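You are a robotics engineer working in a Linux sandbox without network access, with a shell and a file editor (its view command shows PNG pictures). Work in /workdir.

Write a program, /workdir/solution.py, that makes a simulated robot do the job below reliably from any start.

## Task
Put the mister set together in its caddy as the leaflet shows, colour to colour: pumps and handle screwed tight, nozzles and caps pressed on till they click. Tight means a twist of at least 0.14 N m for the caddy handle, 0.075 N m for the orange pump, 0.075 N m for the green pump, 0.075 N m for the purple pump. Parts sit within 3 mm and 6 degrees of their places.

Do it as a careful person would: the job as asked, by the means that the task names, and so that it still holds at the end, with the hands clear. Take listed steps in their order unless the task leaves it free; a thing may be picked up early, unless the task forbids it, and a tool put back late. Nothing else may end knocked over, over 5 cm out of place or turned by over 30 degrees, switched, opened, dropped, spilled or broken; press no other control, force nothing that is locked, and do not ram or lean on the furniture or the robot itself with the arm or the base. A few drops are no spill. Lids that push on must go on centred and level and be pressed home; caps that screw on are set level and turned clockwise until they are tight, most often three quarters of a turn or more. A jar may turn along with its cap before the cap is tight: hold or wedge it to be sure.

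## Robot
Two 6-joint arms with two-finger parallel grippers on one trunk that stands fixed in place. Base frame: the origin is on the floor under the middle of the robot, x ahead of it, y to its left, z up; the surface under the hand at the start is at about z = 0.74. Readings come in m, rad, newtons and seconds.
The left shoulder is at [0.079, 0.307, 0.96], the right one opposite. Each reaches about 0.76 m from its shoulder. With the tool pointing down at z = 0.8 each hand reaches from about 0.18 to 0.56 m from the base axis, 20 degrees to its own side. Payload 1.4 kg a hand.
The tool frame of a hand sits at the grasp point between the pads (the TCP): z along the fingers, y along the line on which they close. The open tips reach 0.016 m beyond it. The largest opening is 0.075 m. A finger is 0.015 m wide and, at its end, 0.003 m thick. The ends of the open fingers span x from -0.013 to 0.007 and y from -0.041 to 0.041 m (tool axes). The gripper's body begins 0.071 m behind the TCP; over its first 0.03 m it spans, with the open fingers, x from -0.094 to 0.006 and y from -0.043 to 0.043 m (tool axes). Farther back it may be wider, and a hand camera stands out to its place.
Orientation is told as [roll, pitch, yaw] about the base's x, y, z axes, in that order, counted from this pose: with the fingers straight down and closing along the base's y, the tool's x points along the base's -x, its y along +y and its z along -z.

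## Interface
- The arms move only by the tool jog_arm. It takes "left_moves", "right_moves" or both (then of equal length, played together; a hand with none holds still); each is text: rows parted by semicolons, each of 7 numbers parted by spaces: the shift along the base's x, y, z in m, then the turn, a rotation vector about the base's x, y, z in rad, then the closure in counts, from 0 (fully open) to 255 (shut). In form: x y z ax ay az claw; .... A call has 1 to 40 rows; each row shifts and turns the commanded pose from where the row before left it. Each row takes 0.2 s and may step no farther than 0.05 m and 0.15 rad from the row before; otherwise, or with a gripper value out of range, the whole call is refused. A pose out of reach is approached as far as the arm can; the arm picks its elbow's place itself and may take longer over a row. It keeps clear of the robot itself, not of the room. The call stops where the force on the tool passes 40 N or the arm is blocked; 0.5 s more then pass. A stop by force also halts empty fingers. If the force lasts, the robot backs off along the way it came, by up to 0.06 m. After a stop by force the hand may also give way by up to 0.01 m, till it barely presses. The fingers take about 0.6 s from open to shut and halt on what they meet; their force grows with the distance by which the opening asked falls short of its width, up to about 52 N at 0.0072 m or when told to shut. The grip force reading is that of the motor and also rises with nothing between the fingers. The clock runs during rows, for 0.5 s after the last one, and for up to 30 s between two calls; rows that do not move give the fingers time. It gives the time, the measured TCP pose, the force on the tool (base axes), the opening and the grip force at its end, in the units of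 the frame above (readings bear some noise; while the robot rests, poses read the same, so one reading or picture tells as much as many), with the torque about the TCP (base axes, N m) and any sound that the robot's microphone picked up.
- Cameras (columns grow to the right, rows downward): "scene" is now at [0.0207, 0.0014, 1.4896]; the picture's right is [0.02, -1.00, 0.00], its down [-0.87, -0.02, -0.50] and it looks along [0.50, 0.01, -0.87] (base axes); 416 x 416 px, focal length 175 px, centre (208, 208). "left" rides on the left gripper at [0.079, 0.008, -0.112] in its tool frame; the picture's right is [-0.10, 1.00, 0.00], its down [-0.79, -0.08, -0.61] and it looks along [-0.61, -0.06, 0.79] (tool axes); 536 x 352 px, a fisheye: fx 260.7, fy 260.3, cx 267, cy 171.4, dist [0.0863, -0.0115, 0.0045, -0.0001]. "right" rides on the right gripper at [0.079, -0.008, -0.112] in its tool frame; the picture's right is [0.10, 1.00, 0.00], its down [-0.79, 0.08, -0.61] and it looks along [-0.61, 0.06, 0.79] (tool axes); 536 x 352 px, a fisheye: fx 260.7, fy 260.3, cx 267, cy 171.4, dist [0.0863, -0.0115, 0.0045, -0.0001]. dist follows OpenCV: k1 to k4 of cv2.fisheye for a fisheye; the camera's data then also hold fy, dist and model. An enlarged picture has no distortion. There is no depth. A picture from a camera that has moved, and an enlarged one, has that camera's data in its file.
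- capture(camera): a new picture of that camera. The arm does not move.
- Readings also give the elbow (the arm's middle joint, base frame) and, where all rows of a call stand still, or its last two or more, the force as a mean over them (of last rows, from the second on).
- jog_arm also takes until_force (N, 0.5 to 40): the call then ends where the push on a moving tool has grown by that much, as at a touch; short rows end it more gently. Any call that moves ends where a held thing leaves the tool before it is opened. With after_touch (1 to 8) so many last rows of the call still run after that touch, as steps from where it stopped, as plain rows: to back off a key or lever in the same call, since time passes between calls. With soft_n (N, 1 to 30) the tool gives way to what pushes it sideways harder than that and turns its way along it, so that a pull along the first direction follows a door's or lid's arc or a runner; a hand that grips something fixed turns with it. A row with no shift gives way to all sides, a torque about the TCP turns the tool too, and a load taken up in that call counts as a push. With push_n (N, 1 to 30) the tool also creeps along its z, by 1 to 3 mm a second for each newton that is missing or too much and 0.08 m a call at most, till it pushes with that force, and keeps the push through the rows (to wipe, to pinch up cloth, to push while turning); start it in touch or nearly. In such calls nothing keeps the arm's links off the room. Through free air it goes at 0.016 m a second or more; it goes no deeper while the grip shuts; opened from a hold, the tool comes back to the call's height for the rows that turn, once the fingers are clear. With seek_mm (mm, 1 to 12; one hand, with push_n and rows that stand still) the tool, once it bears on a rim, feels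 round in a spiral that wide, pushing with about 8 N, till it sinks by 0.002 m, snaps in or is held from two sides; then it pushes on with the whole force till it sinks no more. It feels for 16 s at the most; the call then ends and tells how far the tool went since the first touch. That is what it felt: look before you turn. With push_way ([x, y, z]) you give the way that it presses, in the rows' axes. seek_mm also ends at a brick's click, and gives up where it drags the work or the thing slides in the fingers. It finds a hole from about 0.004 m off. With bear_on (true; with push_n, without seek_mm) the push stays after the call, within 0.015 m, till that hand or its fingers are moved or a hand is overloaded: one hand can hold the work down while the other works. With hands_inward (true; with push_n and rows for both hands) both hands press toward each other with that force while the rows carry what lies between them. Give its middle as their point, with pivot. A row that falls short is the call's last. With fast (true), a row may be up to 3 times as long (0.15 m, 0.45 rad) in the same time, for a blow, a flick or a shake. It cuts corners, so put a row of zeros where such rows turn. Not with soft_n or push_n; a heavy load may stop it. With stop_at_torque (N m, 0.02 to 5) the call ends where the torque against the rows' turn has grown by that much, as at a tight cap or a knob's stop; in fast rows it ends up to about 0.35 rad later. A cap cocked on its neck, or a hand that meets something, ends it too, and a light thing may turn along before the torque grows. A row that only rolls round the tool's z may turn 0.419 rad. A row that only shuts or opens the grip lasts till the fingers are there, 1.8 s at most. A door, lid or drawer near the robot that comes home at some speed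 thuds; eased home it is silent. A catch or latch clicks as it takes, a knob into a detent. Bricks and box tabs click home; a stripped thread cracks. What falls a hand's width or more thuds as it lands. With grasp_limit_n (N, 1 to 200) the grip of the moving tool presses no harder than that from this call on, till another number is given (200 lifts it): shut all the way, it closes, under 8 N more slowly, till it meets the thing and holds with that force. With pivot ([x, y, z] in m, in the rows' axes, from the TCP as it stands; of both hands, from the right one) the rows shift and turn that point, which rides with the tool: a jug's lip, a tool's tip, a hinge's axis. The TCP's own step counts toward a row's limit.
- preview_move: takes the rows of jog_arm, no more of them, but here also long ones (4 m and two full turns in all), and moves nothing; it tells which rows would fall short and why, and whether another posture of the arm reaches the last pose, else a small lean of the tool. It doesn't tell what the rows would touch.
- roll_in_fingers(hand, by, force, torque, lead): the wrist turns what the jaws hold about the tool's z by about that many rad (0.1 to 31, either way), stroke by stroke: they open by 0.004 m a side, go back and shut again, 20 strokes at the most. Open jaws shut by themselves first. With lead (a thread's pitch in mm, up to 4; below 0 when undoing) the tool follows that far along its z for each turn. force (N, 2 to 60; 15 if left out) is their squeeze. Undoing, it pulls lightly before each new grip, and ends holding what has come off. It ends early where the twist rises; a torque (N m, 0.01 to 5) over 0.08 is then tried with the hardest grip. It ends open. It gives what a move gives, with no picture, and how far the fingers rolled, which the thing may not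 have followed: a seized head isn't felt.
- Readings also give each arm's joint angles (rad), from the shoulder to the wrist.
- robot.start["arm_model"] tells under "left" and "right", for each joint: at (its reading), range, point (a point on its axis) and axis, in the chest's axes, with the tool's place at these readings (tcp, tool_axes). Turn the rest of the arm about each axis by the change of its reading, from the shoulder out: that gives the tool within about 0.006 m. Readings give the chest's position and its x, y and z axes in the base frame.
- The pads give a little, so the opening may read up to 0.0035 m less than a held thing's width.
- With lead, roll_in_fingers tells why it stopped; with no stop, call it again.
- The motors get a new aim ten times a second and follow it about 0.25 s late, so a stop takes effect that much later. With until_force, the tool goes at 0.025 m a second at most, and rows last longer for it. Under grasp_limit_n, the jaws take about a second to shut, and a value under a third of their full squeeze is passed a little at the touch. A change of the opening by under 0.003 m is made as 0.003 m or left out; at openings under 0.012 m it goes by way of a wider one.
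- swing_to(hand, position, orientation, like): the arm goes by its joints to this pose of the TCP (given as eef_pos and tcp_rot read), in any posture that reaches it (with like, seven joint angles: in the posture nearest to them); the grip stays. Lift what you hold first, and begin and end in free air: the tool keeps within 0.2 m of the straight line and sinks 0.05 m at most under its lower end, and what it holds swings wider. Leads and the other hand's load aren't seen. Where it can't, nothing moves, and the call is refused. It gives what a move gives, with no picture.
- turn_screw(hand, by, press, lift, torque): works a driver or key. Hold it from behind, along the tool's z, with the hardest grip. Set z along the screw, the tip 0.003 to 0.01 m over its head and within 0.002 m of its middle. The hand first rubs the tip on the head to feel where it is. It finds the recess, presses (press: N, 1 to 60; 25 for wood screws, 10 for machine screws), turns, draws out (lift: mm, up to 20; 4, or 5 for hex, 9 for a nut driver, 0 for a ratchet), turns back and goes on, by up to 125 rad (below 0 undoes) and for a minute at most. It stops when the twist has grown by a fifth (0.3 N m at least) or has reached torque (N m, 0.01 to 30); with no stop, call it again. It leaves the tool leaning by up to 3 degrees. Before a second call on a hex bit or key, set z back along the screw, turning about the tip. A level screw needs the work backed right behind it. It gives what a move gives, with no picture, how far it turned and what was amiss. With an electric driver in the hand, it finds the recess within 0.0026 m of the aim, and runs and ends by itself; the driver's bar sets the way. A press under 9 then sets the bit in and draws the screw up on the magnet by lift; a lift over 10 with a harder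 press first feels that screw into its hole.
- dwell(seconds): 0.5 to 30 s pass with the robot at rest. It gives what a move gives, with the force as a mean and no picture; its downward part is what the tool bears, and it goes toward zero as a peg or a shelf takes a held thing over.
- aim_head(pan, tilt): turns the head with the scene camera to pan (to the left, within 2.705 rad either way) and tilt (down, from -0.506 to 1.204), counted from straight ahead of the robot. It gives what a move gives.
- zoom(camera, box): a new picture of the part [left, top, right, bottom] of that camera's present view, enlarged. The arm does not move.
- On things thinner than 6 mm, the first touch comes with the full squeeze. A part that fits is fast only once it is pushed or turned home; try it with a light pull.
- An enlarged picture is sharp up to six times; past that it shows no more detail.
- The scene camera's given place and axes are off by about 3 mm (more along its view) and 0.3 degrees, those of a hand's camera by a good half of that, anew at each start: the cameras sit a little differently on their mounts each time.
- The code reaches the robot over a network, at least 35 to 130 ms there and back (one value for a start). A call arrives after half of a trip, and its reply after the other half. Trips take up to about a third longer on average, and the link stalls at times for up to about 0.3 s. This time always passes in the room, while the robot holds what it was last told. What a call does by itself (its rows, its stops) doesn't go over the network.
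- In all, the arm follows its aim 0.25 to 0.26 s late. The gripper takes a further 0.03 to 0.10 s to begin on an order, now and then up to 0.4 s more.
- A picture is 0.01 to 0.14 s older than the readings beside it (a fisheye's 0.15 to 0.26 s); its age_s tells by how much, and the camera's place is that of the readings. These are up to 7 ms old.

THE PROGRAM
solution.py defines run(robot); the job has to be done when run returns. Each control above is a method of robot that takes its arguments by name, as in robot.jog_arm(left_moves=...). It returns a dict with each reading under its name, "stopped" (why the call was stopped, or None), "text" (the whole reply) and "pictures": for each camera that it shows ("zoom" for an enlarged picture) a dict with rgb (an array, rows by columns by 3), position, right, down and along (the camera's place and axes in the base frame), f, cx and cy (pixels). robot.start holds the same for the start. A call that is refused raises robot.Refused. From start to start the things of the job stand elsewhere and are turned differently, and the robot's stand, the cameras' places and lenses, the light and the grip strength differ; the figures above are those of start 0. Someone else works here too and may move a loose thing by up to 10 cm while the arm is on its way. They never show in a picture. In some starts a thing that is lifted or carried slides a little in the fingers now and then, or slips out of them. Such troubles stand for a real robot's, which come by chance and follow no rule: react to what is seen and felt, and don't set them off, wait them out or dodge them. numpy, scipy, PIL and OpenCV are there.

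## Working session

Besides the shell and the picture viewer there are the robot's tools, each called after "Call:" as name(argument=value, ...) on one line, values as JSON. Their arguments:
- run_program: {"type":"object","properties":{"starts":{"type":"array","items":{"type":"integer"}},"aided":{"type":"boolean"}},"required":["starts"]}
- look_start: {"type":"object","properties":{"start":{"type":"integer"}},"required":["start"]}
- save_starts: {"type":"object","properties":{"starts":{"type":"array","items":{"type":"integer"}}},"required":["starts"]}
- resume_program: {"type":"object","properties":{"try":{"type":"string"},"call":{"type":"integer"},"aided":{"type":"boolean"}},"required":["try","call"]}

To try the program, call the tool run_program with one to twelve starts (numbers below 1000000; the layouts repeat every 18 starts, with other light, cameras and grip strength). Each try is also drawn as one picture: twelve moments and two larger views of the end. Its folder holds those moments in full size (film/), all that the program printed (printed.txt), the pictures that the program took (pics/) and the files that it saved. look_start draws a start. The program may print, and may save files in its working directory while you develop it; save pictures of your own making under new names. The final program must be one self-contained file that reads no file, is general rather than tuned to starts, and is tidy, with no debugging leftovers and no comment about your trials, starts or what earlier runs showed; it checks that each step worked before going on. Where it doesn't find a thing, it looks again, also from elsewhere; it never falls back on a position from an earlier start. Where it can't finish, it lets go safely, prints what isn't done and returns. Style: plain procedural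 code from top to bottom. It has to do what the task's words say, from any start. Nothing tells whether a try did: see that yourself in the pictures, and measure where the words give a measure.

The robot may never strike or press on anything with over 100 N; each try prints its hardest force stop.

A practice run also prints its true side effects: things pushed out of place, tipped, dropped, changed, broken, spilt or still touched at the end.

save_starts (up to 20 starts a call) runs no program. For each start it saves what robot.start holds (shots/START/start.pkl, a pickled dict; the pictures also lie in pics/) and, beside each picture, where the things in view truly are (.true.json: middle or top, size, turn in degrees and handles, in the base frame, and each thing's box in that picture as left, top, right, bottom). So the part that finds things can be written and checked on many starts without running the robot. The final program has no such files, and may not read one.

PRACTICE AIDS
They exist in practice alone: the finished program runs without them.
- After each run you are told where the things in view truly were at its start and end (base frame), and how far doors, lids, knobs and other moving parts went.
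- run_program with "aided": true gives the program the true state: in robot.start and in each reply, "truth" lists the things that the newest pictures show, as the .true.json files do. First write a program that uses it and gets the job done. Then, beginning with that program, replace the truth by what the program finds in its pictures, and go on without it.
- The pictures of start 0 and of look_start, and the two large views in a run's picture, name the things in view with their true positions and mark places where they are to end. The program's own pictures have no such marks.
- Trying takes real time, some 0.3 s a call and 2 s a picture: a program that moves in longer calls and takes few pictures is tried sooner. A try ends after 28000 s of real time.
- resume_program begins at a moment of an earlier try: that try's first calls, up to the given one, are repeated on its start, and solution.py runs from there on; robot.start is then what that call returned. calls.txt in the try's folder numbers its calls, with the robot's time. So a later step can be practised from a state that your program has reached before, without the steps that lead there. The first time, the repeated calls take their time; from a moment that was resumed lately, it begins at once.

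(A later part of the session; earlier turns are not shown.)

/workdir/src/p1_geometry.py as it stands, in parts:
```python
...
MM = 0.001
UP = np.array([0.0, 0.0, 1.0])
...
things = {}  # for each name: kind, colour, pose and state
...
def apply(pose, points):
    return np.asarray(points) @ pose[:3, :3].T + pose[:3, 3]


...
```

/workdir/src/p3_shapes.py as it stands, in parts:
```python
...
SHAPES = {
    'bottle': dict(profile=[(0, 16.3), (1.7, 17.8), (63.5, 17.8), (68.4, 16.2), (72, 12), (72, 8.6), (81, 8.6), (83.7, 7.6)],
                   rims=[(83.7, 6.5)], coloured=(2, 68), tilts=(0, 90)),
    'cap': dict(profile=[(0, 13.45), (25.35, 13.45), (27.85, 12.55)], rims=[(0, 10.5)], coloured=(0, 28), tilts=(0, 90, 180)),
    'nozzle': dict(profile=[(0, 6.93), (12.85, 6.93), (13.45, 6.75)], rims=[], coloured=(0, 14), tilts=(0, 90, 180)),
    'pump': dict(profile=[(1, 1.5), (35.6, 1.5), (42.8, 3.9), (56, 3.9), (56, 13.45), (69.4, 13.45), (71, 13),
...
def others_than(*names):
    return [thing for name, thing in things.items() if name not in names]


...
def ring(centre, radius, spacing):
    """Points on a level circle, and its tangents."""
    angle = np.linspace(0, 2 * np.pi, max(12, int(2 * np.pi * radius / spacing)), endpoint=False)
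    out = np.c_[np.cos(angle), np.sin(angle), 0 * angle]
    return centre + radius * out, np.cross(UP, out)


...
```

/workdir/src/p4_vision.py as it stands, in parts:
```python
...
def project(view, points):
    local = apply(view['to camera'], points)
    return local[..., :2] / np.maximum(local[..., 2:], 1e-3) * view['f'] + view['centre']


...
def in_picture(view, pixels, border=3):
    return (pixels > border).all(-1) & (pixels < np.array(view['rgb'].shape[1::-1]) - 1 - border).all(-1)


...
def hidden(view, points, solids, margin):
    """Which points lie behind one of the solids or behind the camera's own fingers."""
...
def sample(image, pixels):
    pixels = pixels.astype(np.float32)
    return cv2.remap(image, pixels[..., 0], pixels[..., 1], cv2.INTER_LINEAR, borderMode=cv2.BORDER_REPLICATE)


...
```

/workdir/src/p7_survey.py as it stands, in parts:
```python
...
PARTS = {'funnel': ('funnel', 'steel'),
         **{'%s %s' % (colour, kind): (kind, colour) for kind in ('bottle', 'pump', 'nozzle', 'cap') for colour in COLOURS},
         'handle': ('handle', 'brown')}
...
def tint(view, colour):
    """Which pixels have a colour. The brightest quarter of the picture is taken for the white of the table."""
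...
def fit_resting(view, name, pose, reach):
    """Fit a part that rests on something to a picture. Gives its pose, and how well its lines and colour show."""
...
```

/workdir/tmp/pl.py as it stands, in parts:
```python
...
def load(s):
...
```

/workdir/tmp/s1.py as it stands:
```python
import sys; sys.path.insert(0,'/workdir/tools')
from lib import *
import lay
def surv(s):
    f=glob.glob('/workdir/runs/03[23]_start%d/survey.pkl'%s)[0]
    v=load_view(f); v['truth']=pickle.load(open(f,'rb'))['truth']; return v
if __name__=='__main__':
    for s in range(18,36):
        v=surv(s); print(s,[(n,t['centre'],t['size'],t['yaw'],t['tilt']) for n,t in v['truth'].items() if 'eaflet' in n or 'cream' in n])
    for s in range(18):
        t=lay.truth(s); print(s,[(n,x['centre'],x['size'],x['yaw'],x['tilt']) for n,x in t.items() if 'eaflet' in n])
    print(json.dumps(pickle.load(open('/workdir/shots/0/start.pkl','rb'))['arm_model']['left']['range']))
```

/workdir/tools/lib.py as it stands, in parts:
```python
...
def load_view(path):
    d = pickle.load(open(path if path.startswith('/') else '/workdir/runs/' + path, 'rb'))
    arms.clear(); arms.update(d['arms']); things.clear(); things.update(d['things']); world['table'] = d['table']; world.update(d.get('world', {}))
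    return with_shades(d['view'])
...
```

```bash
cd /workdir && cat src/p9_assembly.py; cat src/devhook.py tools/build.py exp/log.py exp/full.py exp/e22.py tools/log.sh
```

```text
# ---------------------------------------------------------------- setting a part on its seat

# For each kind: the height of its place over its seat's foot; how far above that place it begins its way down, passes
# over its seat, meets the seat's mouth and comes to rest by itself; and the step by which it feels for the mouth.
FITS = {kind: dict(zip(('place', 'rise', 'clear', 'mouth', 'rest', 'step'), np.array(heights) * MM)) for kind, heights in {
    'funnel': (9, 50, 17, 16, 0, 0.8), 'bottle': (9, 50, 17.6, 17, 0, 0.7), 'pump': (17.5, 95, 65.2, 10.2, 6, 0.7),
    'nozzle': (79.2, 40, 7.7, 7.5, 7.5, 1.3), 'cap': (71, 52, 22, 8, 8, 1.0), 'handle': (28.4, 42, 12.6, 12.3, 4, 1.2)}.items()}
# Steps ahead of the camera, the way in which a picture tells least, and across.
SEARCH = ((0, 0), (1, 0), (-1, 0), (0, 0), (2, 0), (-2, 0), (0.5, 0.6), (-0.5, -0.6), (3, 0), (-3, 0), (0.5, -0.6), (-0.5, 0.6))
PUSH_GRIPS = {'nozzle': 45, 'cap': 35}


def seat_of(name):
    kind, colour = PARTS[name]
    return {'pump': '%s bottle' % colour, 'nozzle': '%s pump' % colour, 'cap': '%s pump' % colour}.get(kind, 'caddy')


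def place_of(name):
    kind, colour = PARTS[name]
    across = {'bottle': SOCKETS.get(colour), 'funnel': FUNNEL_HOLE}.get(kind, (0, 0))
    return things[seat_of(name)]['pose'] @ shift([*across, FITS[kind]['place']])


def stack_under(name):
    """The parts that are set in the socket where this one belongs, from the bottle up."""
    below = itertools.takewhile(lambda other: other != name, PARTS)
    return [other for other in below if PARTS[other][1] == PARTS[name][1] and other in things and things[other]['state'] == 'set']


def moved_to(pose, place):
    """A round part's pose, brought to a place with as little turning as it needs."""
    pose = swing(pose[:3, 2], place[:3, 2]) @ pose
    return shift(place[:3, 3] - pose[:3, 3]) @ pose


def refit_seat(view, name, reach):
    """Fit what a part goes on to a picture: the caddy, or the stack in its socket."""
    if seat_of(name) == 'caddy':
        before = things['caddy']['pose']
        pose, share, _ = fit(view, [('caddy', np.eye(4))], before, before @ shift(UP * CADDY_TOP),
                             [reach, reach, 0.7 * MM, 0.002, 0.002, 5 * reach], reach, others_than('caddy'))
        if share > 0.6:
            set_caddy(pose)
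        return share
    stack = stack_under(name)
    before = things[stack[0]]['pose']
    pieces = [(things[part]['kind'], inverse(before) @ things[part]['pose']) for part in stack]
    upright = moved_to(before, shift(before[:3, 3]))
    pose, share, _ = fit(view, pieces, upright, upright, [reach, reach, 0.6 * MM, 0.008, 0.008, 0], reach, others_than(*stack))
    if share > 0.5:
        for part, (_, inner) in zip(stack, pieces):
            things[part]['pose'] = pose @ inner
    return share


def look_at_seat(hand, name):
    """A picture of a part together with its seat."""
    ends = np.array([middle_of(things[name]), place_of(name)[:3, 3] - UP * 15 * MM])
    return look(hand, ends.mean(0), length(ends[1] - ends[0]) / 2 + (70 if seat_of(name) == 'caddy' else 30) * MM)


def check_both(hand, name, reach):
    """Measure the held part and its seat in one picture."""
    view = look_at_seat(hand, name)
    refit_load(hand, view)
    if refit_seat(view, name, reach) < 0.5 and in_picture(view, project(view, place_of(name)[:3, 3]), 40):
        raise Trouble('the seat of the %s is not where it was' % name)


def lip_of(name):
    """The point of a part, in its own frame, that meets the seat's mouth."""
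    return UP * (56 * MM if things[name]['kind'] == 'pump' else 0)


def enter(hand, name, spin):
    """Bring a held part down on its seat. Plunges that end in the air show by how much the aim must be trimmed."""
    arm, kind, lip = arms[hand], things[name]['kind'], lip_of(name)
    heights = FITS[kind]
    lead = lead_down(hand, shift(UP * heights['mouth']) @ spin @ inverse(arm['hold']))
    trim = np.zeros(3)

    def go_to(height, drop):
        goal = shift(offset) @ moved_to(spin, place_of(name)) @ shift(UP * height)
        plunge(hand, shift(trim) @ goal @ inverse(arm['hold']), max(drop, height_over_place(name) - height), lead)
        miss = apply(things[name]['pose'], lip) - apply(goal, lip)
        say('   plunge to %.1f' % (height * 1000), 'miss', miss * 1000, 'trim', trim * 1000)
        return miss

    ahead = level(heading(spin[:3, 3] - camera_now(hand)[:3, 3]))
    for attempt, (out, across) in enumerate(SEARCH):
        offset = (out * ahead + across * np.cross(UP, ahead)) * heights['step']
        say('  attempt', name, attempt)
        if attempt == 0:
            trim = trim - go_to(heights['clear'] + 13 * MM, 18 * MM)
        trim = trim - go_to(heights['clear'] + 6 * MM, 18 * MM) * (0.8 if attempt == 0 else 0.3)
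        check_both(hand, name, 3 * MM)
        for count in range(5):
            miss = go_to(heights['mouth'] + 4.5 * MM, 18 * MM)
            trim = trim - 0.5 * miss
            if length(miss[:2]) < (0.45 + 0.1 * count) * MM and abs(miss[2]) < 2 * MM:
                break
        if kind in PUSH_GRIPS:
            go_to(heights['mouth'] - 1.5 * MM, 24 * MM)
            if press_home(hand, name, 14) or not comes_free(hand, name):
                return
        else:
            go_to(heights['mouth'] - (3 if kind == 'pump' else 6) * MM, 27 * MM)
            if kind == 'pump' or height_over_place(name) < heights['mouth'] - 3 * MM:
                sink(hand, max(height_over_place(name) - heights['rest'], 0), apply(arm['hold'], lip), 3)
                return
    raise Trouble('the %s does not go in' % name)


def height_over_place(name):
    return apply(inverse(place_of(name)), things[name]['pose'][:3, 3])[2]


def inspect(hand, name, heights):
    """Look at a part that has been left on its seat at one of some heights. Gives its height over its place."""
    thing = things[name]
    thing['pose'] = place_of(name) @ shift(UP * heights[0])
    view = look_at_seat(hand, name)
    refit_seat(view, name, 4 * MM)
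    starts = [place_of(name) @ shift(UP * height) for height in heights]
    others = others_than(name, *stack_under(name)[1:])
    pose, share, _ = max((fit(view, [(thing['kind'], np.eye(4))], start, start, [0.5 * MM, 0.5 * MM, 2 * MM, 0.02, 0.02, 0],
                              3 * MM, others) for start in starts), key=lambda result: result[1])
    off = apply(inverse(place_of(name)), pose[:3, 3])
    say('  inspect', name, 'off', off * 1000, 'tilt %.1f' % np.degrees(angle_between(pose[:3, 2], UP)), 'share %.2f' % share)
    if share < 0.5:
        del things[name]
        raise Trouble('the %s is not on its seat' % name)
    thing['pose'] = pose
    return off[2]


def height_seen(hand, name):
    """The height of a held part over its place by a picture alone, which holds also while the arm is bent by a load."""
    view = look_at_seat(hand, name)
    refit_load(hand, view)
    stack = stack_under(name)
    pump = things[seat_of(name)]['pose']
    pieces = [(things[part]['kind'], inverse(pump) @ things[part]['pose']) for part in stack]
    frame = pump @ shift(UP * FITS[things[name]['kind']]['place'])
    pose, share, _ = fit(view, pieces, pump, frame, [5 * MM] * 3 + [0.03, 0.03, 0], 11 * MM, others_than(*stack))
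    if share < 0.5:
        raise Trouble('the seat of the %s does not show' % name)
    eye, foot = apply(inverse(pose @ inverse(pump) @ frame), [view['eye'], things[name]['pose'][:3, 3]])
    height = eye[2] - (foot - eye)[2] * (eye[:2] @ (foot - eye)[:2]) / length((foot - eye)[:2]) ** 2
    say('   seen height %.1f' % (height * 1000), 'foot', foot * 1000, 'tilt', np.degrees(pose[:2, 2]))
    return height


def press_home(hand, name, proof=None):
    """Press a held part down harder and harder till it snaps; but stop if it has not given way at the proof force.

    Tells whether it snapped or gave way.
    """
    arm = arms[hand]
    squeeze(hand, PUSH_GRIPS[things[name]['kind']])
    aim, load, caught = arm['aim'], bearing(hand, arm['q'], arm['hold'][:3, 3], 1.0), False
    for force in range(2, 30, 3):
        reading = send(hand, np.linspace(arm['aim'], aim + force * load, 4)[1:])
        say('   press', force, reading[hand + '_ft_force'], 'height %.1f' % (height_over_place(name) * 1000))
        if 'snap' in reading['text'] or 'click' in reading['text']:
            caught = True
            break
        if proof and force == 2:
            touch = height_seen(hand, name)
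        if force == proof:
            caught = height_seen(hand, name) < touch - 1 * MM
            if not caught:
                break
    send(hand, np.linspace(arm['aim'], aim + 2 * load, force // 4 + 2)[1:])
    return caught


def comes_free(hand, name):
    """Lift a held part a little and tell whether its seat stays behind; if that comes along, put both back."""
    tool = tool_now(hand)
    glide(hand, shift(UP * 11 * MM) @ tool, 0.3, learn=False)
    if height_seen(hand, name) > FITS[things[name]['kind']]['mouth'] + 3 * MM:
        return True
    glide(hand, tool, 0.3, learn=False)
    return False


def leave_on_seat(hand, name):
    """Let go of a part on its seat, and see how it sits."""
    thing = things[name]
    heights, screwed = FITS[thing['kind']], thing['kind'] in THREADS
    let_go(hand, 'started')
    back_off(hand)
    height = inspect(hand, name, [heights['rest'] * screwed, heights['mouth']])
    thing.update({'out of sight': True, 'seen closely': True})
    if height > heights['rest'] * screwed + (3 if screwed else 2) * MM or angle_between(thing['pose'][:3, 2], UP) > 0.09:
        thing['state'] = 'started' if thing['kind'] in PUSH_GRIPS else 'loose'
        raise Trouble('the %s has not gone home' % name)
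    thing['state'] = 'started' if screwed else 'set'


def set_on_seat(hand, name, spin):
    """Bring a held part to its seat and leave it there, pushed home unless it is to be screwed."""
    hover = shift(UP * FITS[things[name]['kind']]['rise']) @ spin @ inverse(arms[hand]['hold'])
    travel(hand, motor_angles(hand, hover)[0], pace=0.7)
    rest(hand)
    check_both(hand, name, 8 * MM)
    enter(hand, name, spin)
    leave_on_seat(hand, name)


def press_again(name):
    """Take hold of a part that has not gone home and press it home, or else lift it off."""
    hand = grasp(name)
    if press_home(hand, name) or not comes_free(hand, name):
        leave_on_seat(hand, name)
    else:
        lift(hand, 30 * MM)


# ---------------------------------------------------------------- screwing

# For each kind: the thread's pitch.
THREADS = {'pump': 3 * MM, 'handle': 1 * MM}
STROKE_STEP = np.radians(6)


def plan_strokes(name):
    """The hand, and its poses about the foot of a part, for the longest easy stroke clockwise."""
    kind, foot = things[name]['kind'], shift(place_of(name)[:3, 3] + UP * FITS[things[name]['kind']]['rest'] / 2)
    best = (-np.inf, None, None)
    for hand, lean in itertools.product(HANDS, np.radians(np.arange(-20, 61, 10))):
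        yaws = azimuth_from(hand, foot[:3, 3]) + np.arange(np.pi, -np.pi, -STROKE_STEP)
        tools = np.array([turn(UP * yaw) for yaw in yaws]) @ inverse(hold_for(kind, lean))
        cost = strain_of(hand, foot @ tools, GRIPS[kind][1] + 12 * MM, around(name), 12 * MM)
        q = motor_angles(hand, foot @ tools)[0]
        cost[1:][np.abs(np.diff(q, axis=0)).max(1) > 0.4] = np.inf
        for count in range(4, 19):
            windows = np.lib.stride_tricks.sliding_window_view(cost, count + 1)
            scores = 5 * np.log(count) - (windows.max(1) + windows.mean(1)) / 2
            if scores.max() > best[0]:
                best = (scores.max(), hand, tools[np.argmax(scores):][:count + 1])
                note = (np.degrees(lean), count * 6, windows[np.argmax(scores)].max())
    if best[1] is None:
        raise Trouble('neither hand has room to turn the %s' % name)
    say(' strokes', name, best[1], 'lean %.0f sweep %d cost %.1f' % note)
    return best[1:]


def twist_of(reading, hand, axis):
    """The clockwise twist (N m) that the hand gives about the upright line through a point."""
    lever = np.array(reading[hand + '_eef_pos']) - axis
    return (np.array(reading[hand + '_moment']) + np.cross(lever, reading[hand + '_ft_force']))[2]


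def stroke_once(hand, name, tools, grip, push, **stop):
    """Grip a part, turn it while bearing down, let go and turn back. Gives the angle turned and the twist at its end."""
    arm, kind = arms[hand], things[name]['kind']
    tools = shift(things[name]['pose'][:3, 3]) @ tools
    axis = things[name]['pose'][:3, 3] + UP * GRIPS[kind][0]
    point = apply(inverse(tools[0]), axis)
    path = motor_angles(hand, tools)[0]
    follow(hand, [path[0]], 0.3, learn=False)
    if abs(squeeze(hand, grip) + 1.5 * MM - GRIPS[kind][1]) > 4.5 * MM:
        raise Trouble('the fingers have missed the %s' % name)
    pressed = np.array([q + bearing(hand, q, point, push) for q in path])
    pressed += np.clip(np.gradient(pressed, axis=0) / 0.003, -1, 1) * arm['band'] - arm['bias']
    send(hand, np.linspace(arm['aim'], pressed[0], push // 5 + 2)[1:])
    before = tool_now(hand)
    try:
        reading = send(hand, pressed[1:], **stop)
    except Stopped as stopped:
        reading = stopped.args[1]
        if not stop or 'orque' not in str(reading['stopped']):
            raise
    turned = -rotation_vector(tool_now(hand) @ inverse(before))[2]
    twist = twist_of(reading, hand, axis)
    say('   stroke grip %d push %d: turned %.0f twist %.3f' % (grip, push, np.degrees(turned), twist), reading['stopped'],
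        'at', (apply(tool_now(hand), point) - axis) * 1000, 'F', reading[hand + '_ft_force'])
    end = np.argmin(length(path - arm['q']))
    send(hand, np.linspace(arm['aim'], arm['q'] - arm['bias'], push // 5 + 2)[1:])
    open_to(hand, GRIPS[kind][1] + 12 * MM)
    follow(hand, path[end::-1], 0.8, learn=False)
    return turned, twist, bool(reading['stopped'])


def screw_pump(hand, name, tools):
    """Run a pump down on its bottle, then tighten it while bearing down so hard that the bottle holds in its socket."""
    thing = things[name]
    height, turned, tightened = inspect(hand, name, [height_over_place(name)]), 0.0, 0.0
    while tightened < np.radians(240):
        if turned > np.radians(2200):
            raise Trouble('the %s does not run down its thread' % name)
        push = 24 if height < 1.5 * MM else 6 + 6 * int(turned / np.radians(400))
        angle = 0.0
        while angle < np.radians(130):
            angle += max(stroke_once(hand, name, tools, 45 if push > 10 else 25, min(push, 24))[0], STROKE_STEP)
        turned += angle
        tightened += angle * (push >= 24 and height < 1.5 * MM and turned > np.radians(750))
        height = inspect(hand, name, [max(height - angle / (2 * np.pi) * THREADS['pump'], 0), height])
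    if height > 1.5 * MM:
        raise Trouble('the %s is not down on its bottle' % name)
    thing['state'] = 'set'


def screw_handle(hand, name, tools):
    """Turn the handle till two strokes in a row end early against a firm twist."""
    thing = things[name]
    turned, checked, firm, limit = thing.get('turned', 0.0), -np.inf, 0, 0.17
    while firm < 2:
        if turned > np.radians(3000) or limit > 0.45:
            raise Trouble('the handle does not come tight')
        height = max(FITS['handle']['rest'] - turned / (2 * np.pi) * THREADS['handle'], 0)
        if turned > checked + np.radians(240):
            checked = turned
            inspect(hand, name, [height])
        thing['pose'] = place_of(name) @ shift(UP * height)
        angle, twist, stopped = stroke_once(hand, name, tools, 26 if turned < np.radians(1900) else 40, 8,
                                            stop_at_torque=limit + 0.05 * firm)
        turned = thing['turned'] = turned + max(angle, STROKE_STEP)
        firm = firm + 1 if stopped and turned > np.radians(1000) else 0
        limit += 0.04 * (stopped and not firm)
    if inspect(hand, name, [0.0]) > 4 * MM:
        raise Trouble('the handle is not down on the caddy')
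    thing['state'] = 'set'


def screw(name):
    hand, tools = plan_strokes(name)
    kind = things[name]['kind']
    start = shift(things[name]['pose'][:3, 3]) @ tools[0]
    take_turn(hand)
    open_to(hand, GRIPS[kind][1] + 16 * MM)
    travel(hand, motor_angles(hand, shift(unit(UP - start[:3, 2]) * 40 * MM) @ start)[0])
    rest(hand)
    inspect(hand, name, [height_over_place(name)])
    glide(hand, shift(things[name]['pose'][:3, 3]) @ tools[0], 0.3)
    (screw_pump if kind == 'pump' else screw_handle)(hand, name, tools)
    back_off(hand)


# ---------------------------------------------------------------- the job

def holder():
    return next((hand for hand in HANDS if arms[hand]['load']), None)


def is_set(name):
    return name in things and things[name]['state'] == 'set'


def put_in(name):
    """Take a part from wherever it is to its place, putting it down on the way where one grasp will not do."""
    if name not in things:
        survey([name], 6)
    if name not in things:
        raise Trouble('the %s is not to be seen' % name)
    if things[name]['state'] == 'started' and things[name]['kind'] in PUSH_GRIPS:
        press_again(name)
    for _ in range(4):
        if things[name]['state'] in ('loose', 'held'):
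            hand = holder() or pick(name)
            to_seat, pose = plan_put(hand, name)
            (set_on_seat if to_seat else put_down)(hand, name, pose)
    if things[name]['state'] == 'started':
        screw(name)
    if not is_set(name):
        raise Trouble('the %s does not get to its place' % name)


def may_be_caught(name):
    """Whether a part that is pushed on is so near its place that lifting it could pull its bottle out."""
    kind, foot = things[name]['kind'], apply(inverse(place_of(name)), things[name]['pose'][:3, 3])
    return kind in PUSH_GRIPS and length(foot[:2]) < 12 * MM and -20 * MM < foot[2] < FITS[kind]['mouth'] + 1 * MM


def recover():
    """After a trouble: get the hands clear, let go of what is not held properly, and look at the table again."""
    world['upset'] = True
    for hand, arm in arms.items():
        name = arm['load']
        if name and still_held(hand) and may_be_caught(name):
            let_go(hand, 'started')
            things[name]['pose'] = place_of(name) @ shift(UP * FITS[things[name]['kind']]['mouth'] / 2)
            name = None
        if name and still_held(hand):
            lift(hand, 60 * MM)
            try:
                refit_load(hand, look_at(hand, name, 10 * MM))
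            except Trouble:
                say('the load is lost from sight')
        if name and not still_held(hand):
            let_go(hand, 'loose')
            del things[name]
        if not arm['load'] and tool_now(hand)[2, 3] < world['table'] + 0.2:
            open_to(hand, min(arm['width'] + 8 * MM, FULL_OPENING))
            back_off(hand)
    survey([], 0)


def do_step(kind):
    """Put in all the parts of one kind, those for the far sockets first, turning to another when one gives trouble."""
    names = sorted((name for name in PARTS if PARTS[name][0] == kind), key=lambda name: -length(place_of(name)[:2, 3]))
    tries = dict.fromkeys(names, 0)
    while names:
        name = arms[holder()]['load'] if holder() else min(names, key=tries.get)
        try:
            if tries[name] > 5:
                return
            put_in(name)
            names.remove(name)
        except Trouble as trouble:
            print('Trying again:', trouble.args[0])
            say('TROUBLE', trouble.args[0])
            tries[name] += 1
            recover()


def assemble():
    for kind in ('funnel', 'bottle', 'pump', 'nozzle', 'cap', 'handle'):
        do_step(kind)
        if not all(is_set(name) for name in PARTS if PARTS[name][0] == kind):
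            break


def run(robot):
    start_up(robot)
    try:
        get_ready()
        assemble()
    except Trouble as trouble:
        print('Giving up:', trouble.args[0])
    for hand in HANDS:
        park(hand)
    undone = [name for name in PARTS if not is_set(name)]
    print('Not done: ' + ', '.join(undone) if undone else 'The mister set is together.')

# ================= dev hooks (never in the final file)
import pickle as _pickle, time as _time, os as _os, traceback as _tb
np.set_printoptions(linewidth=200, suppress=True, precision=2)
_DEV = dict(calls=0, views=0, fits=0, log=open('dev.txt', 'w', buffering=1), reuse=None)
def say(*a):
    print('[%d %.0fs]' % (_DEV['calls'], world.get('reading', {}).get('t', 0)), *a, file=_DEV['log'])
class _Counting:
    def __init__(s, robot): s.r = robot; s.start = robot.start; s.Refused = robot.Refused
    def __getattr__(s, name):
        def call(**k):
            _DEV['calls'] += 1
            r = getattr(s.r, name)(**k)
            extra = [l for l in r.get('text', '').split('\n') if l and not l.startswith(('left_', 'right_', 'chest', 'head', 't:', 'taken', 'truth', 'stops so far')) and 'joints allow' not in l and 'times; it has' not in l]
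            if extra: say('  ROBOT', name, extra)
            if 'truth' in r: _DEV.setdefault('truth', {}).update({t['name']: t for t in r['truth']})
            return r
        return call
_look0, _fit0, _overview0, _find_part0, _find_block0 = look, fit, overview, find_part, find_block
def _keep(view):
    _DEV['views'] += 1; view['n'] = _DEV['views']
    _os.makedirs('v', exist_ok=True)
    _pickle.dump(dict(view={k: v for k, v in view.items() if k not in ('shades', 'smooth', 'blurred', 'tints', 'draw')}, arms=arms, things=things, table=world['table'],
                      world={k: v for k, v in world.items() if k not in ('robot', 'lens', 'reading', 'sightings', 'ways')}), open('v/%03d.pkl' % view['n'], 'wb'))
    cv2.imwrite('v/%03d.jpg' % view['n'], view['rgb'][..., ::-1])
    return view
def look(camera, point, radius): return _keep(_look0(camera, point, radius))
def overview(): return _keep(_overview0())
def _draw(view, pieces, pose, share, others):
    im = view.setdefault('draw', np.clip(view['rgb'][..., ::-1] * 1.15, 0, 255).astype(np.uint8))
    P, T = visible_lines(view, pieces, pose, others)
    if len(P):
        for u in project(view, apply(pose, P)): cv2.circle(im, (int(round(u[0])), int(round(u[1]))), 1, (0, 255, 255) if share > .6 else (0, 0, 255), -1)
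    cv2.imwrite('v/%03d.jpg' % view['n'], im)
    return len(P)
def fit(view, pieces, pose, frame, spread, reach, others=()):
    out = _fit0(view, pieces, pose, frame, spread, reach, others)
    if not _DEV.get('quiet'):
        n = _draw(view, pieces, out[0], out[1], others)
        d = six_of(inverse(frame) @ out[0] @ inverse(pose) @ frame)
        say('  fit v%d' % view['n'], view['camera'][0], '+'.join(p[0] for p in pieces), '%.2f n%d' % (out[1], n), (d[:3] * 1000).round(1), np.degrees(d[3:]).round(1))
    return out
def find_part(view, name, poses):
    _DEV['quiet'] = True; out = _find_part0(view, name, poses); _DEV['quiet'] = False
    if out[0] > .55: _draw(view, [(PARTS[name][0], np.eye(4))], out[1], out[0], others_than(name))
    if out[0] > .3: say('   try v%d' % view['n'], name, '%.2f' % out[0])
    return out
def find_block(view, kind, spots, yaws):
    _DEV['quiet'] = True; out = _find_block0(view, kind, spots, yaws); _DEV['quiet'] = False
    return out
def checkpoint(name):
    _pickle.dump(dict(world={k: v for k, v in world.items() if k != 'robot'}, arms=arms, things=things, calls=_DEV['calls'], views=_DEV['views'], truth=_DEV.get('truth', {})), open('cp_%s.pkl' % name, 'wb'))
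    say('CHECKPOINT', name, 'call', _DEV['calls'])
def restore(robot, path):
    d = _pickle.load(open('/workdir/runs/' + path, 'rb'))
    for store, key in ((world, 'world'), (arms, 'arms'), (things, 'things')): store.clear(); store.update(d[key])
    world['robot'] = robot; _DEV['calls'] = d['calls']; _DEV['views'] = d['views']; _DEV['truth'] = d['truth']
def run(robot):
    t0 = _time.process_time()
    try:
        experiment(_Counting(robot))
    except Exception:
        say(_tb.format_exc()); print(_tb.format_exc()[-600:])
    say('END cpu %.0f' % (_time.process_time() - t0))
    checkpoint('end')
import sys, glob
src = ''.join(open(f).read() for f in sorted(glob.glob('/workdir/src/p[0-9]*.py')))
if len(sys.argv) > 1:
    src += ('_final_run = run\n' if '\ndef run(' in src else '') + open('/workdir/src/devhook.py').read() + '\n' + ''.join(open(f).read() for f in sys.argv[1:])
src = src.rstrip() + '\n'
import re, collections
dup = [n for n, c in collections.Counter(re.findall(r'^def (\w+)', src, re.M)).items() if c > 1 and n not in ('look', 'fit', 'run', 'overview', 'find_part', 'find_block', 'put_in', 'recover', 'get_ready')]
if dup: print('DUPLICATE', dup)
compile(src, 'solution.py', 'exec')
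open('/workdir/solution.py', 'w').write(src)
def true_of(n): return _DEV.get('truth', {}).get({'funnel': 'refill funnel', 'handle': 'caddy handle', 'caddy': 'bamboo caddy'}.get(n, n))
_put_in0 = put_in
def put_in(name):
    if is_set(name): return
    checkpoint('%s_%d' % (name.replace(' ', '_'), _DEV['calls']))
    _put_in0(name)
    t, c = true_of(name), true_of('caddy')
    say('DONE', name, t and c and ((np.array(t['centre']) - c['centre']) * 1000, {k: v for k, v in t.items() if k not in ('name', 'centre', 'size', 'box')}))
_recover0 = recover
def recover():
    _DEV['troubles'] = _DEV.get('troubles', 0) + 1
    say(' '.join(l.split(', in ')[-1].strip() for l in _tb.format_exc().split('\n') if ', in ' in l))
    if _DEV['troubles'] > _DEV.get('max troubles', 8): raise RuntimeError('too many troubles')
    _recover0()
_get_ready0 = get_ready
def get_ready():
    _get_ready0(); checkpoint('ready')
def experiment(robot):
    _DEV['max troubles'] = 6
    _final_run(robot)
def experiment(robot):
    restore(robot, '037_start40/cp_handle_819.pkl')
    _DEV['max troubles'] = 3
    assemble()
    for hand in HANDS: park(hand)
#!/bin/bash
# short log of a run: log.sh RUN [from call] [to call]
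awk -F'[][ ]' -v a=${2:-0} -v b=${3:-99999} '/^\[/{c=$2} c>=a && c<=b' /workdir/runs/$1/dev.txt | grep -v "${SKIP:-fit v\|try v\|plunge to\|CHECKPOINT\|  block \|  found \|   press }" | cut -c1-${W:-200}
```

```bash
cd /workdir && for r in 38 42 46 52; do echo == $r; grep -n -B6 "pump is not where it was\|pump has not stayed" runs/039_start$r/dev.txt | grep -v CHECKP | cut -c1-170 | head -24; done; cat tools/lib.py tools/mont.py tmp/pl.py
```

```text
== 38
171-[209 376s]  plan purple pump right lean -50 grasp 2.0 onward 16.5
172-[213 386s]   fit v44 r pump 0.92 n124 [ 1.6 -1.  -0.9] [-0.   1.   0.1]
173-[219 394s]   fit v45 r pump 0.90 n107 [ 0.1 -0.3 -0.3] [0.  0.2 0.2]
174-[219 394s]  put: direct inf, resting 1.5 + 15.0 [559.16  28.64 754.67]
175-[222 401s]   fit v46 r pump 0.86 n105 [0.  0.  0.1] [ 0.  -0.4  0.2]
176-[229 412s]   fit v47 r pump 0.90 n121 [-0.2 -0.4  0.1] [ 0.  -0.1 -0.3]
177:[229 412s] TROUBLE the purple pump has not stayed where it was put
--
195-[241 422s]   found purple pump 1.00 [559.48  29.77 752.02] [-1.    0.01  0.04]
197-[245 436s]    try v49 green pump 0.86
198-[245 436s]   found green pump 0.86 [420.43 -19.81 753.02] [0.24 0.97 0.01]
199-[245 436s]  plan green pump left lean -60 grasp 1.3 onward 4.9
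200-[249 444s]   fit v50 l pump 0.78 n135 [2.7 0.1 1.4] [-0.   0.6  0.1]
201:[249 444s] TROUBLE the green pump is not where it was
--
283-[393 734s] DONE orange pump (array([-55.,  -4.,  50.]), {'yaw': 166.0, 'tilt': 0, 'foot_top_z': [0.766, 0.853]})
285-[397 742s]    try v69 purple pump 0.86
286-[397 742s]   found purple pump 0.86 [559.84  26.98 754.31] [-1.    0.01  0.02]
287-[397 742s]  plan purple pump left lean -40 grasp 2.1 onward 2.8
288-[401 750s]   fit v70 l pump 0.89 n86 [ 2.9 -1.8 -0.9] [0.  0.8 0.7]
289:[401 750s] TROUBLE the purple pump is not where it was
--
306-[413 761s]   found purple pump 0.98 [559.48  29.68 752.55] [-1.    0.01  0.03]
308-[417 774s]    try v72 green pump 0.85
== 42
223-[329 587s]   fit v57 s handle 0.96 n67 [-0.2  0.  -0.3] [0.  0.1 0. ]
225-[333 595s]    try v58 orange pump 0.73
226-[333 595s]   found orange pump 0.73 [ 479.22 -209.69  752.92] [-0.37 -0.93 -0.01]
227-[333 595s]  plan orange pump right lean -40 grasp 2.7 onward 3.6
228-[337 604s]   fit v59 r pump 0.98 n108 [4.2 0.4 0.5] [-0.  -0.8 -0.4]
229:[337 604s] TROUBLE the orange pump is not where it was
--
263-[357 614s]   fit v61 s handle 0.97 n67 [-0.2  0.  -0.3] [0.  0.1 0. ]
265-[361 627s]    try v62 orange pump 0.77
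266-[361 627s]   found orange pump 0.77 [ 479.25 -210.27  752.04] [-0.38 -0.93  0.01]
267-[361 627s]  plan orange pump right lean -40 grasp 2.5 onward 3.6
268-[365 636s]   fit v63 r pump 0.86 n107 [3.  0.7 0.1] [ 0.   0.3 -0.1]
269:[365 636s] TROUBLE the orange pump is not where it was
--
303-[385 645s]   fit v65 s handle 0.97 n67 [-0.2  0.  -0.3] [0.  0.1 0. ]
305-[389 658s]    try v66 orange pump 0.79
306-[389 658s]   found orange pump 0.79 [ 479.3  -210.13  752.05] [-0.38 -0.93  0.01]
307-[389 658s]  plan orange pump right lean -40 grasp 2.6 onward 3.6
308-[393 666s]   fit v67 r pump 0.88 n106 [3.1 0.5 0.2] [-0.   0.4 -0.1]
309:[393 666s] TROUBLE the orange pump is not where it was
== 46
250-[253 465s]   fit v47 s handle 0.97 n71 [ 0.2 -0.2 -0.2] [-0.  0.  0.]
252-[257 475s]    try v48 orange pump 0.85
253-[257 475s]   found orange pump 0.85 [616.14 121.85 752.85] [-0.71  0.7   0.05]
254-[257 475s]  plan orange pump left lean -40 grasp 2.0 onward 2.8
255-[261 483s]   fit v49 l pump 0.95 n110 [ 3.3  0.4 -1.4] [ 0.   2.2 -1.4]
256:[261 483s] TROUBLE the orange pump is not where it was
--
308-[289 493s]   fit v52 s handle 0.97 n71 [ 0.2 -0.2 -0.2] [-0.  0. -0.]
310-[293 512s]    try v53 orange pump 0.88
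311-[293 512s]   found orange pump 0.88 [616.13 121.9  752.69] [-0.71  0.7   0.05]
312-[293 512s]  plan orange pump left lean -40 grasp 2.0 onward 2.8
313-[297 520s]   fit v54 l pump 0.94 n109 [ 3.4  0.6 -0.9] [ 0.   2.4 -1.3]
314:[297 520s] TROUBLE the orange pump is not where it was
== 52
299-[516 990s]   fit v81 r pump 0.96 n192 [-0.4 -0.2 -1. ] [ 0.  -1.1  0.4]
300-[516 990s]  put: direct inf, resting 0.8 + 15.1 [472.93 -52.21 755.41]
301-[520 1005s]   fit v82 r pump 0.97 n191 [ 0.  0. -0.] [-0.   0.3 -0.1]
302-[527 1016s]   fit v83 r pump 0.90 n173 [-0.4  3.3  1. ] [ 0.  -2.1  0.2]
303-[527 1016s]  plan orange pump left lean -40 grasp 1.9 onward 3.0
304-[532 1034s]   fit v84 l pump 0.89 n108 [ 3.8  0.3 -1.8] [ 0.  -1.2 -0.5]
305:[532 1034s] TROUBLE the orange pump is not where it was
--
321-[546 1043s]   found orange pump 0.85 [470.94 -54.47 749.72] [-0.68  0.73  0.08]
323-[550 1055s]    try v86 orange pump 0.91
324-[550 1055s]   found orange pump 0.91 [468.86 -56.76 752.2 ] [-0.68  0.73  0.07]
325-[550 1055s]  plan orange pump left lean -40 grasp 1.8 onward 3.0
326-[555 1070s]   fit v87 l pump 0.92 n107 [ 2.8 -1.4 -1.9] [ 0.   0.5 -0.5]
327:[555 1070s] TROUBLE the orange pump is not where it was
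--
343-[569 1080s]   found orange pump 0.77 [470.92 -54.16 748.21] [-0.68  0.72  0.1 ]
345-[573 1091s]    try v89 orange pump 0.90
346-[573 1091s]   found orange pump 0.90 [469.14 -56.21 752.5 ] [-0.68  0.73  0.07]
347-[573 1091s]  plan orange pump left lean -40 grasp 1.8 onward 3.0
348-[578 1107s]   fit v90 l pump 0.93 n107 [ 2.5 -1.7 -2.6] [-0.   1.1 -0.6]
349:[578 1107s] TROUBLE the orange pump is not where it was
--
365-[592 1116s]   found orange pump 0.79 [471.02 -54.16 748.21] [-0.68  0.72  0.1 ]
367-[596 1127s]    try v92 orange pump 0.89
"""offline access to the program's functions:  from lib import *"""
import glob, pickle, sys, json
exec(compile(''.join(open(f).read() for f in sorted(glob.glob('/workdir/src/p[0-9]*.py'))), 'prog', 'exec'))
np.set_printoptions(linewidth=200, suppress=True, precision=2)
def load_view(path):
    d = pickle.load(open(path if path.startswith('/') else '/workdir/runs/' + path, 'rb'))
    arms.clear(); arms.update(d['arms']); things.clear(); things.update(d['things']); world['table'] = d['table']; world.update(d.get('world', {}))
    return with_shades(d['view'])
def say(*a): VERB and print(*a)
VERB=[]
import sys, cv2, numpy as np
def mont(files, out, cols=3, size=None, labels=True):
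    ims=[cv2.imread(f) if isinstance(f,str) else f for f in files]
    if size:
        ims=[cv2.resize(i,(size,int(i.shape[0]*size/i.shape[1])),interpolation=cv2.INTER_CUBIC if size>i.shape[1] else cv2.INTER_AREA) for i in ims]
    h=max(i.shape[0] for i in ims); w=max(i.shape[1] for i in ims)
    rows=(len(ims)+cols-1)//cols
    M=np.zeros((rows*h,cols*w,3),np.uint8)
    for k,i in enumerate(ims):
        M[k//cols*h:k//cols*h+i.shape[0],k%cols*w:k%cols*w+i.shape[1]]=i
        if labels and isinstance(files[k],str):
            cv2.putText(M,files[k].split('/')[-1][:-4],(k%cols*w+2,k//cols*h+12),0,0.4,(0,255,255),1)
    cv2.imwrite(out,M)
if __name__=='__main__':
    mont(sys.argv[4:],sys.argv[1],int(sys.argv[2]),int(sys.argv[3]) or None)
import sys,time; sys.path.insert(0,'/workdir/tmp')
from s1 import *
import lib
def load(s):
    d=pickle.load(open('/workdir/tmp/det%d.pkl'%s,'rb')); things.clear(); things.update(d['things']); arms.clear(); arms.update(d['arms'])
    world.clear(); world.update(table=.74,facing=d['facing'],upset=False)
    T=dict(lay.truth(s%18)); T.update(d['truth']); unk=[]
    for n,(k,c) in PARTS.items():
        t=T.get({'funnel':'refill funnel','handle':'caddy handle'}.get(n,n))
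        if t is None: continue
        if n not in things or length(middle_of(things[n])-t['centre'])>.015:
            if k=='pump':
                y=np.radians(t['yaw']+90); P=shift(t['centre'])@turn(UP*y)@turn([0,np.pi/2,0])@shift(-UP*.0435); unk.append(n)
            else: P=shift(np.array(t['centre'])-UP*t['size'][2]/2)
            things[n]=new_thing(k,P,c)
    for n in [n for n in things if 'clutter' in n]:
        if min(distance_to(things[n],middle_of(things[m])) for m in PARTS if m in things)<.02 or things[n]['extent']<.03: del things[n]
    return T,unk
if __name__=='__main__':
  for s in map(int,sys.argv[1:]):
    T,unk=load(s); log=[]; lib.say=lambda *a: log.append(a); t0=time.time(); out=[]
    for kind in ('funnel','bottle','pump','nozzle','cap','handle'):
        names=sorted((n for n in PARTS if PARTS[n][0]==kind),key=lambda n:-length(place_of(n)[:2,3]))
        for n in names:
            txt=kind[0]+n[0].upper()+('?' if n in unk else '')+':'
            try:
                for _ in range(4):
                    h,tool,w=plan_pick(n); l=log[-1]; arms[h].update(load=n,hold=inverse(tool)@things[n]['pose'])
                    g=float(l[4].split()[1]); seat,pose=plan_put(h,n); c=best_spin(h,n,arms[h]['hold'])[0]; arms[h]['load']=None
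                    txt+='%s%s(%.0f'%(h[0],l[3][5:],g)+(',%.0f)'%c if seat else ')>'); things[n]['pose']=pose
                    if seat: break
            except Trouble as e: txt+='FAIL'
            things[n]['pose']=place_of(n); things[n]['state']='set'
            if kind in THREADS:
                try: plan_strokes(n); w=log[-1][3].split(); txt+='s%s%s/%s/%.0f'%(log[-1][2][0],w[1],w[3],float(w[5]))
                except Trouble: txt+='sFAIL'
            out.append(txt)
    print(s%18,'%.0fs'%(time.time()-t0),' '.join(out),flush=True)
```

```bash
cd /workdir && cat > tmp/a1.py <<'E'
import sys; sys.path.insert(0,'/workdir/tools')
from lib import *
for r,v,name in [(38,47,'purple pump'),(38,50,'green pump'),(38,70,'purple pump'),(42,59,'orange pump'),(46,49,'orange pump'),(52,84,'orange pump')]:
    view=load_view('039_start%d/v/%03d.pkl'%(r,v))
    kind,colour=PARTS[name]; pose,score=fit_resting(view,name,things[name]['pose'],.012)
    low, high = SHAPES[kind]['coloured']
    inner = apply(pose, np.vstack([ring(UP * z, 0.6 * SHAPES[kind]['radius'], 1)[0] for z in np.linspace(low, high, 7)[1:-1]]))
    h=hidden(view, inner, others_than(name), MM)
    print(r,v,'%.2f'%score,len(inner),h.sum(),in_picture(view,project(view,inner)).sum(), sample(tint(view, colour), project(view, inner)[None]).mean())
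E
OMP_NUM_THREADS=1 python3 tmp/a1.py; python3 tools/mont.py tmp/m.png 3 400 runs/039_start38/v/047.jpg runs/039_start38/v/050.jpg runs/039_start38/v/070.jpg runs/039_start42/v/059.jpg runs/039_start46/v/049.jpg runs/039_start52/v/084.jpg
```

```text
38 47 0.49 60 0 60 0.32552084
38 50 0.27 60 0 60 0.20467122
38 70 0.25 60 9 60 0.14038086
42 59 0.24 60 0 60 0.14746094
46 49 0.37 60 0 60 0.2309082
52 84 0.12 60 0 60 0.08081055
```

View /workdir/tmp/m.png

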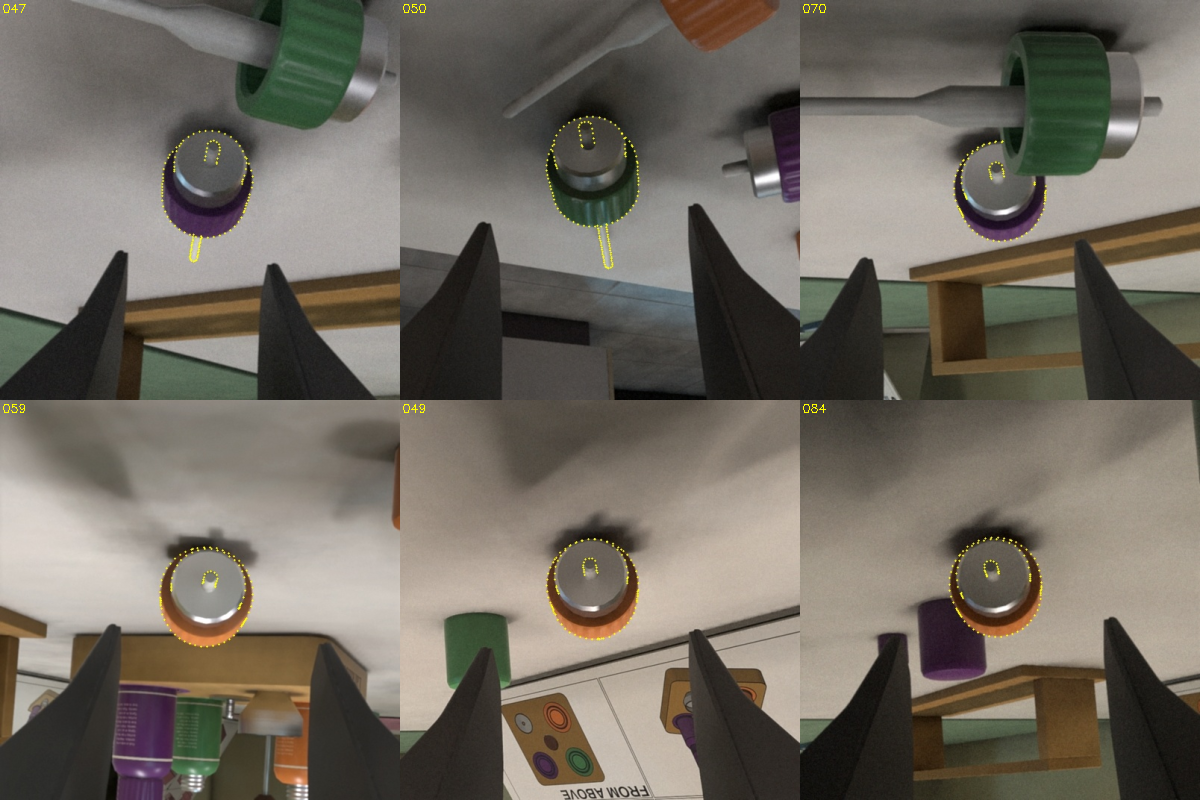

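```bash
cd /workdir && cat > tmp/a2.py <<'E'
import sys; sys.path.insert(0,'/workdir/tools')
from lib import *
for r,v,name in [(38,50,'green pump'),(42,59,'orange pump'),(46,49,'orange pump'),(38,44,'purple pump')]:
    T=pickle.load(open('/workdir/runs/039_start%d/cp_ready.pkl'%r,'rb'))
    tr=T['truth']; 
    view=load_view('039_start%d/v/%03d.pkl'%(r,v))
    dc=np.array(tr['bamboo caddy']['centre'])-apply(things['caddy']['pose'],UP*.0205)
    p0=things[name]['pose']; pose,score=fit_resting(view,name,p0,.012)
    c=np.array(tr[name]['centre'])-dc
    print(r,name,'caddy off',dc*1000,'truth in prior frame',(c-apply(p0,UP*.0435))@p0[:3,2]*1000,'in fit frame',(c-apply(pose,UP*.0435))@pose[:3,2]*1000, tr[name])
E
OMP_NUM_THREADS=1 python3 tmp/a2.py; for r in 36 39 41 42 46 53; do d=runs/039_start$r; [ $r = 36 ] && d=runs/035_start36; echo $r; ls $d | grep cp_ | tr '\n' ' '; grep TROUBLE $d/dev.txt | cut -c1-100| head -8; done
```

```text
38 green pump caddy off [ 3.82 -2.17 -1.77] truth in prior frame 1.3089143523742897 in fit frame -1.411261747908347 {'name': 'green pump', 'centre': [0.433, 0.022, 0.753], 'size': [0.027, 0.027, 0.087], 'yaw': -105.0, 'tilt': 90, 'foot_top_z': [0.74, 0.767]}
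42 orange pump caddy off [-10.06  -5.93  -0.17] truth in prior frame -0.18714364163973202 in fit frame -4.411613358318719 {'name': 'orange pump', 'centre': [0.451, -0.255, 0.753], 'size': [0.027, 0.027, 0.087], 'yaw': 67.0, 'tilt': 90, 'foot_top_z': [0.74, 0.767]}
46 orange pump caddy off [ 0.43  2.06 -1.62] truth in prior frame 0.13587367849736506 in fit frame -3.1197457956613475 {'name': 'orange pump', 'centre': [0.585, 0.154, 0.753], 'size': [0.027, 0.027, 0.087], 'yaw': -46.0, 'tilt': 90, 'foot_top_z': [0.74, 0.767]}
38 purple pump caddy off [ 3.48 -2.13 -1.77] truth in prior frame 0.09899810617838549 in fit frame -1.5119090053963506 {'name': 'purple pump', 'centre': [0.627, -0.007, 0.753], 'size': [0.027, 0.027, 0.087], 'yaw': 34.0, 'tilt': 90, 'foot_top_z': [0.74, 0.767]}
36
cp_end.pkl cp_funnel_99.pkl cp_green_bottle_124.pkl cp_green_pump_207.pkl cp_orange_bottle_150.pkl cp_orange_pump_322.pkl cp_orange_pump_488.pkl cp_orange_pump_500.pkl cp_orange_pump_508.pkl cp_orange_pump_516.pkl cp_orange_pump_524.pkl cp_purple_bottle_178.pkl cp_purple_pump_356.pkl [344 638s] TROUBLE neither hand can get the orange pump to its place
[488 901s] TROUBLE neither hand can get the orange pump to its place
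[500 911s] TROUBLE neither hand can get the orange pump to its place
[508 911s] TROUBLE neither hand can get the orange pump to its place
[516 911s] TROUBLE neither hand can get the orange pump to its place
[524 911s] TROUBLE neither hand can get the orange pump to its place
39
cp_end.pkl cp_funnel_89.pkl cp_green_bottle_142.pkl cp_green_pump_220.pkl cp_green_pump_354.pkl cp_green_pump_370.pkl cp_orange_bottle_178.pkl cp_orange_pump_228.pkl cp_purple_bottle_117.pkl cp_purple_pump_203.pkl cp_purple_pump_342.pkl cp_purple_pump_362.pkl cp_purple_pump_378.pkl cp_ready.pkl [208 393s] TROUBLE neither hand can get the purple pump to its place
[220 404s] TROUBLE neither hand can get the green pump to its place
[342 643s] TROUBLE neither hand can get the purple pump to its place
[354 652s] TROUBLE neither hand can get the green pump to its place
[362 652s] TROUBLE neither hand can get the purple pump to its place
[370 652s] TROUBLE neither hand can get the green pump to its place
[378 652s] TROUBLE neither hand can get the purple pump to its place
41
cp_end.pkl cp_funnel_103.pkl cp_green_bottle_173.pkl cp_green_pump_243.pkl cp_orange_bottle_130.pkl cp_orange_pump_225.pkl cp_orange_pump_473.pkl cp_orange_pump_491.pkl cp_orange_pump_509.pkl cp_orange_pump_527.pkl cp_orange_pump_537.pkl cp_purple_bottle_200.pkl cp_purple_pump_358.pkl cp_ready.pkl [229 396s] TROUBLE the orange pump is not where it seemed to be
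[477 875s] TROUBLE the orange pump is not where it seemed to be
[495 900s] TROUBLE the orange pump is not where it seemed to be
[513 925s] TROUBLE neither hand can get the orange pump to its place
[527 936s] TROUBLE neither hand can get the orange pump to its place
[537 936s] TROUBLE neither hand can get the orange pump to its place
42
cp_end.pkl cp_funnel_98.pkl cp_green_bottle_148.pkl cp_green_pump_313.pkl cp_green_pump_349.pkl cp_green_pump_377.pkl cp_green_pump_405.pkl cp_orange_bottle_173.pkl cp_orange_pump_329.pkl cp_orange_pump_357.pkl cp_orange_pump_385.pkl cp_purple_bottle_123.pkl cp_purple_pump_200.pkl cp_ready.pkl [317 578s] TROUBLE neither hand can get the green pump to its place
[337 604s] TROUBLE the orange pump is not where it was
[349 614s] TROUBLE neither hand can get the green pump to its place
[365 636s] TROUBLE the orange pump is not where it was
[377 645s] TROUBLE neither hand can get the green pump to its place
[393 666s] TROUBLE the orange pump is not where it was
[405 676s] TROUBLE neither hand can get the green pump to its place
46
cp_end.pkl cp_funnel_85.pkl cp_green_bottle_151.pkl cp_green_pump_237.pkl cp_green_pump_281.pkl cp_orange_bottle_179.pkl cp_orange_pump_253.pkl cp_orange_pump_289.pkl cp_purple_bottle_117.pkl cp_purple_pump_221.pkl cp_purple_pump_273.pkl cp_purple_pump_309.pkl cp_ready.pkl [225 426s] TROUBLE neither hand can get the purple pump to its place
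[241 451s] TROUBLE neither hand can get the green pump to its place
[261 483s] TROUBLE the orange pump is not where it was
[273 493s] TROUBLE neither hand can get the purple pump to its place
[281 493s] TROUBLE neither hand can get the green pump to its place
[297 520s] TROUBLE the orange pump is not where it was
[309 530s] TROUBLE neither hand can get the purple pump to its place
53
cp_end.pkl cp_funnel_93.pkl cp_green_bottle_147.pkl cp_green_pump_214.pkl cp_green_pump_260.pkl cp_orange_bottle_118.pkl cp_orange_pump_196.pkl cp_orange_pump_250.pkl cp_orange_pump_280.pkl cp_purple_bottle_171.pkl cp_purple_pump_232.pkl cp_purple_pump_270.pkl cp_ready.pkl [200 348s] TROUBLE neither hand can get the orange pump to its place
[218 371s] TROUBLE neither hand can get the green pump to its place
[236 392s] TROUBLE neither hand can get the purple pump to its place
[250 402s] TROUBLE neither hand can get the orange pump to its place
[260 402s] TROUBLE neither hand can get the green pump to its place
[270 402s] TROUBLE neither hand can get the purple pump to its place
[280 402s] TROUBLE neither hand can get the orange pump to its place
```

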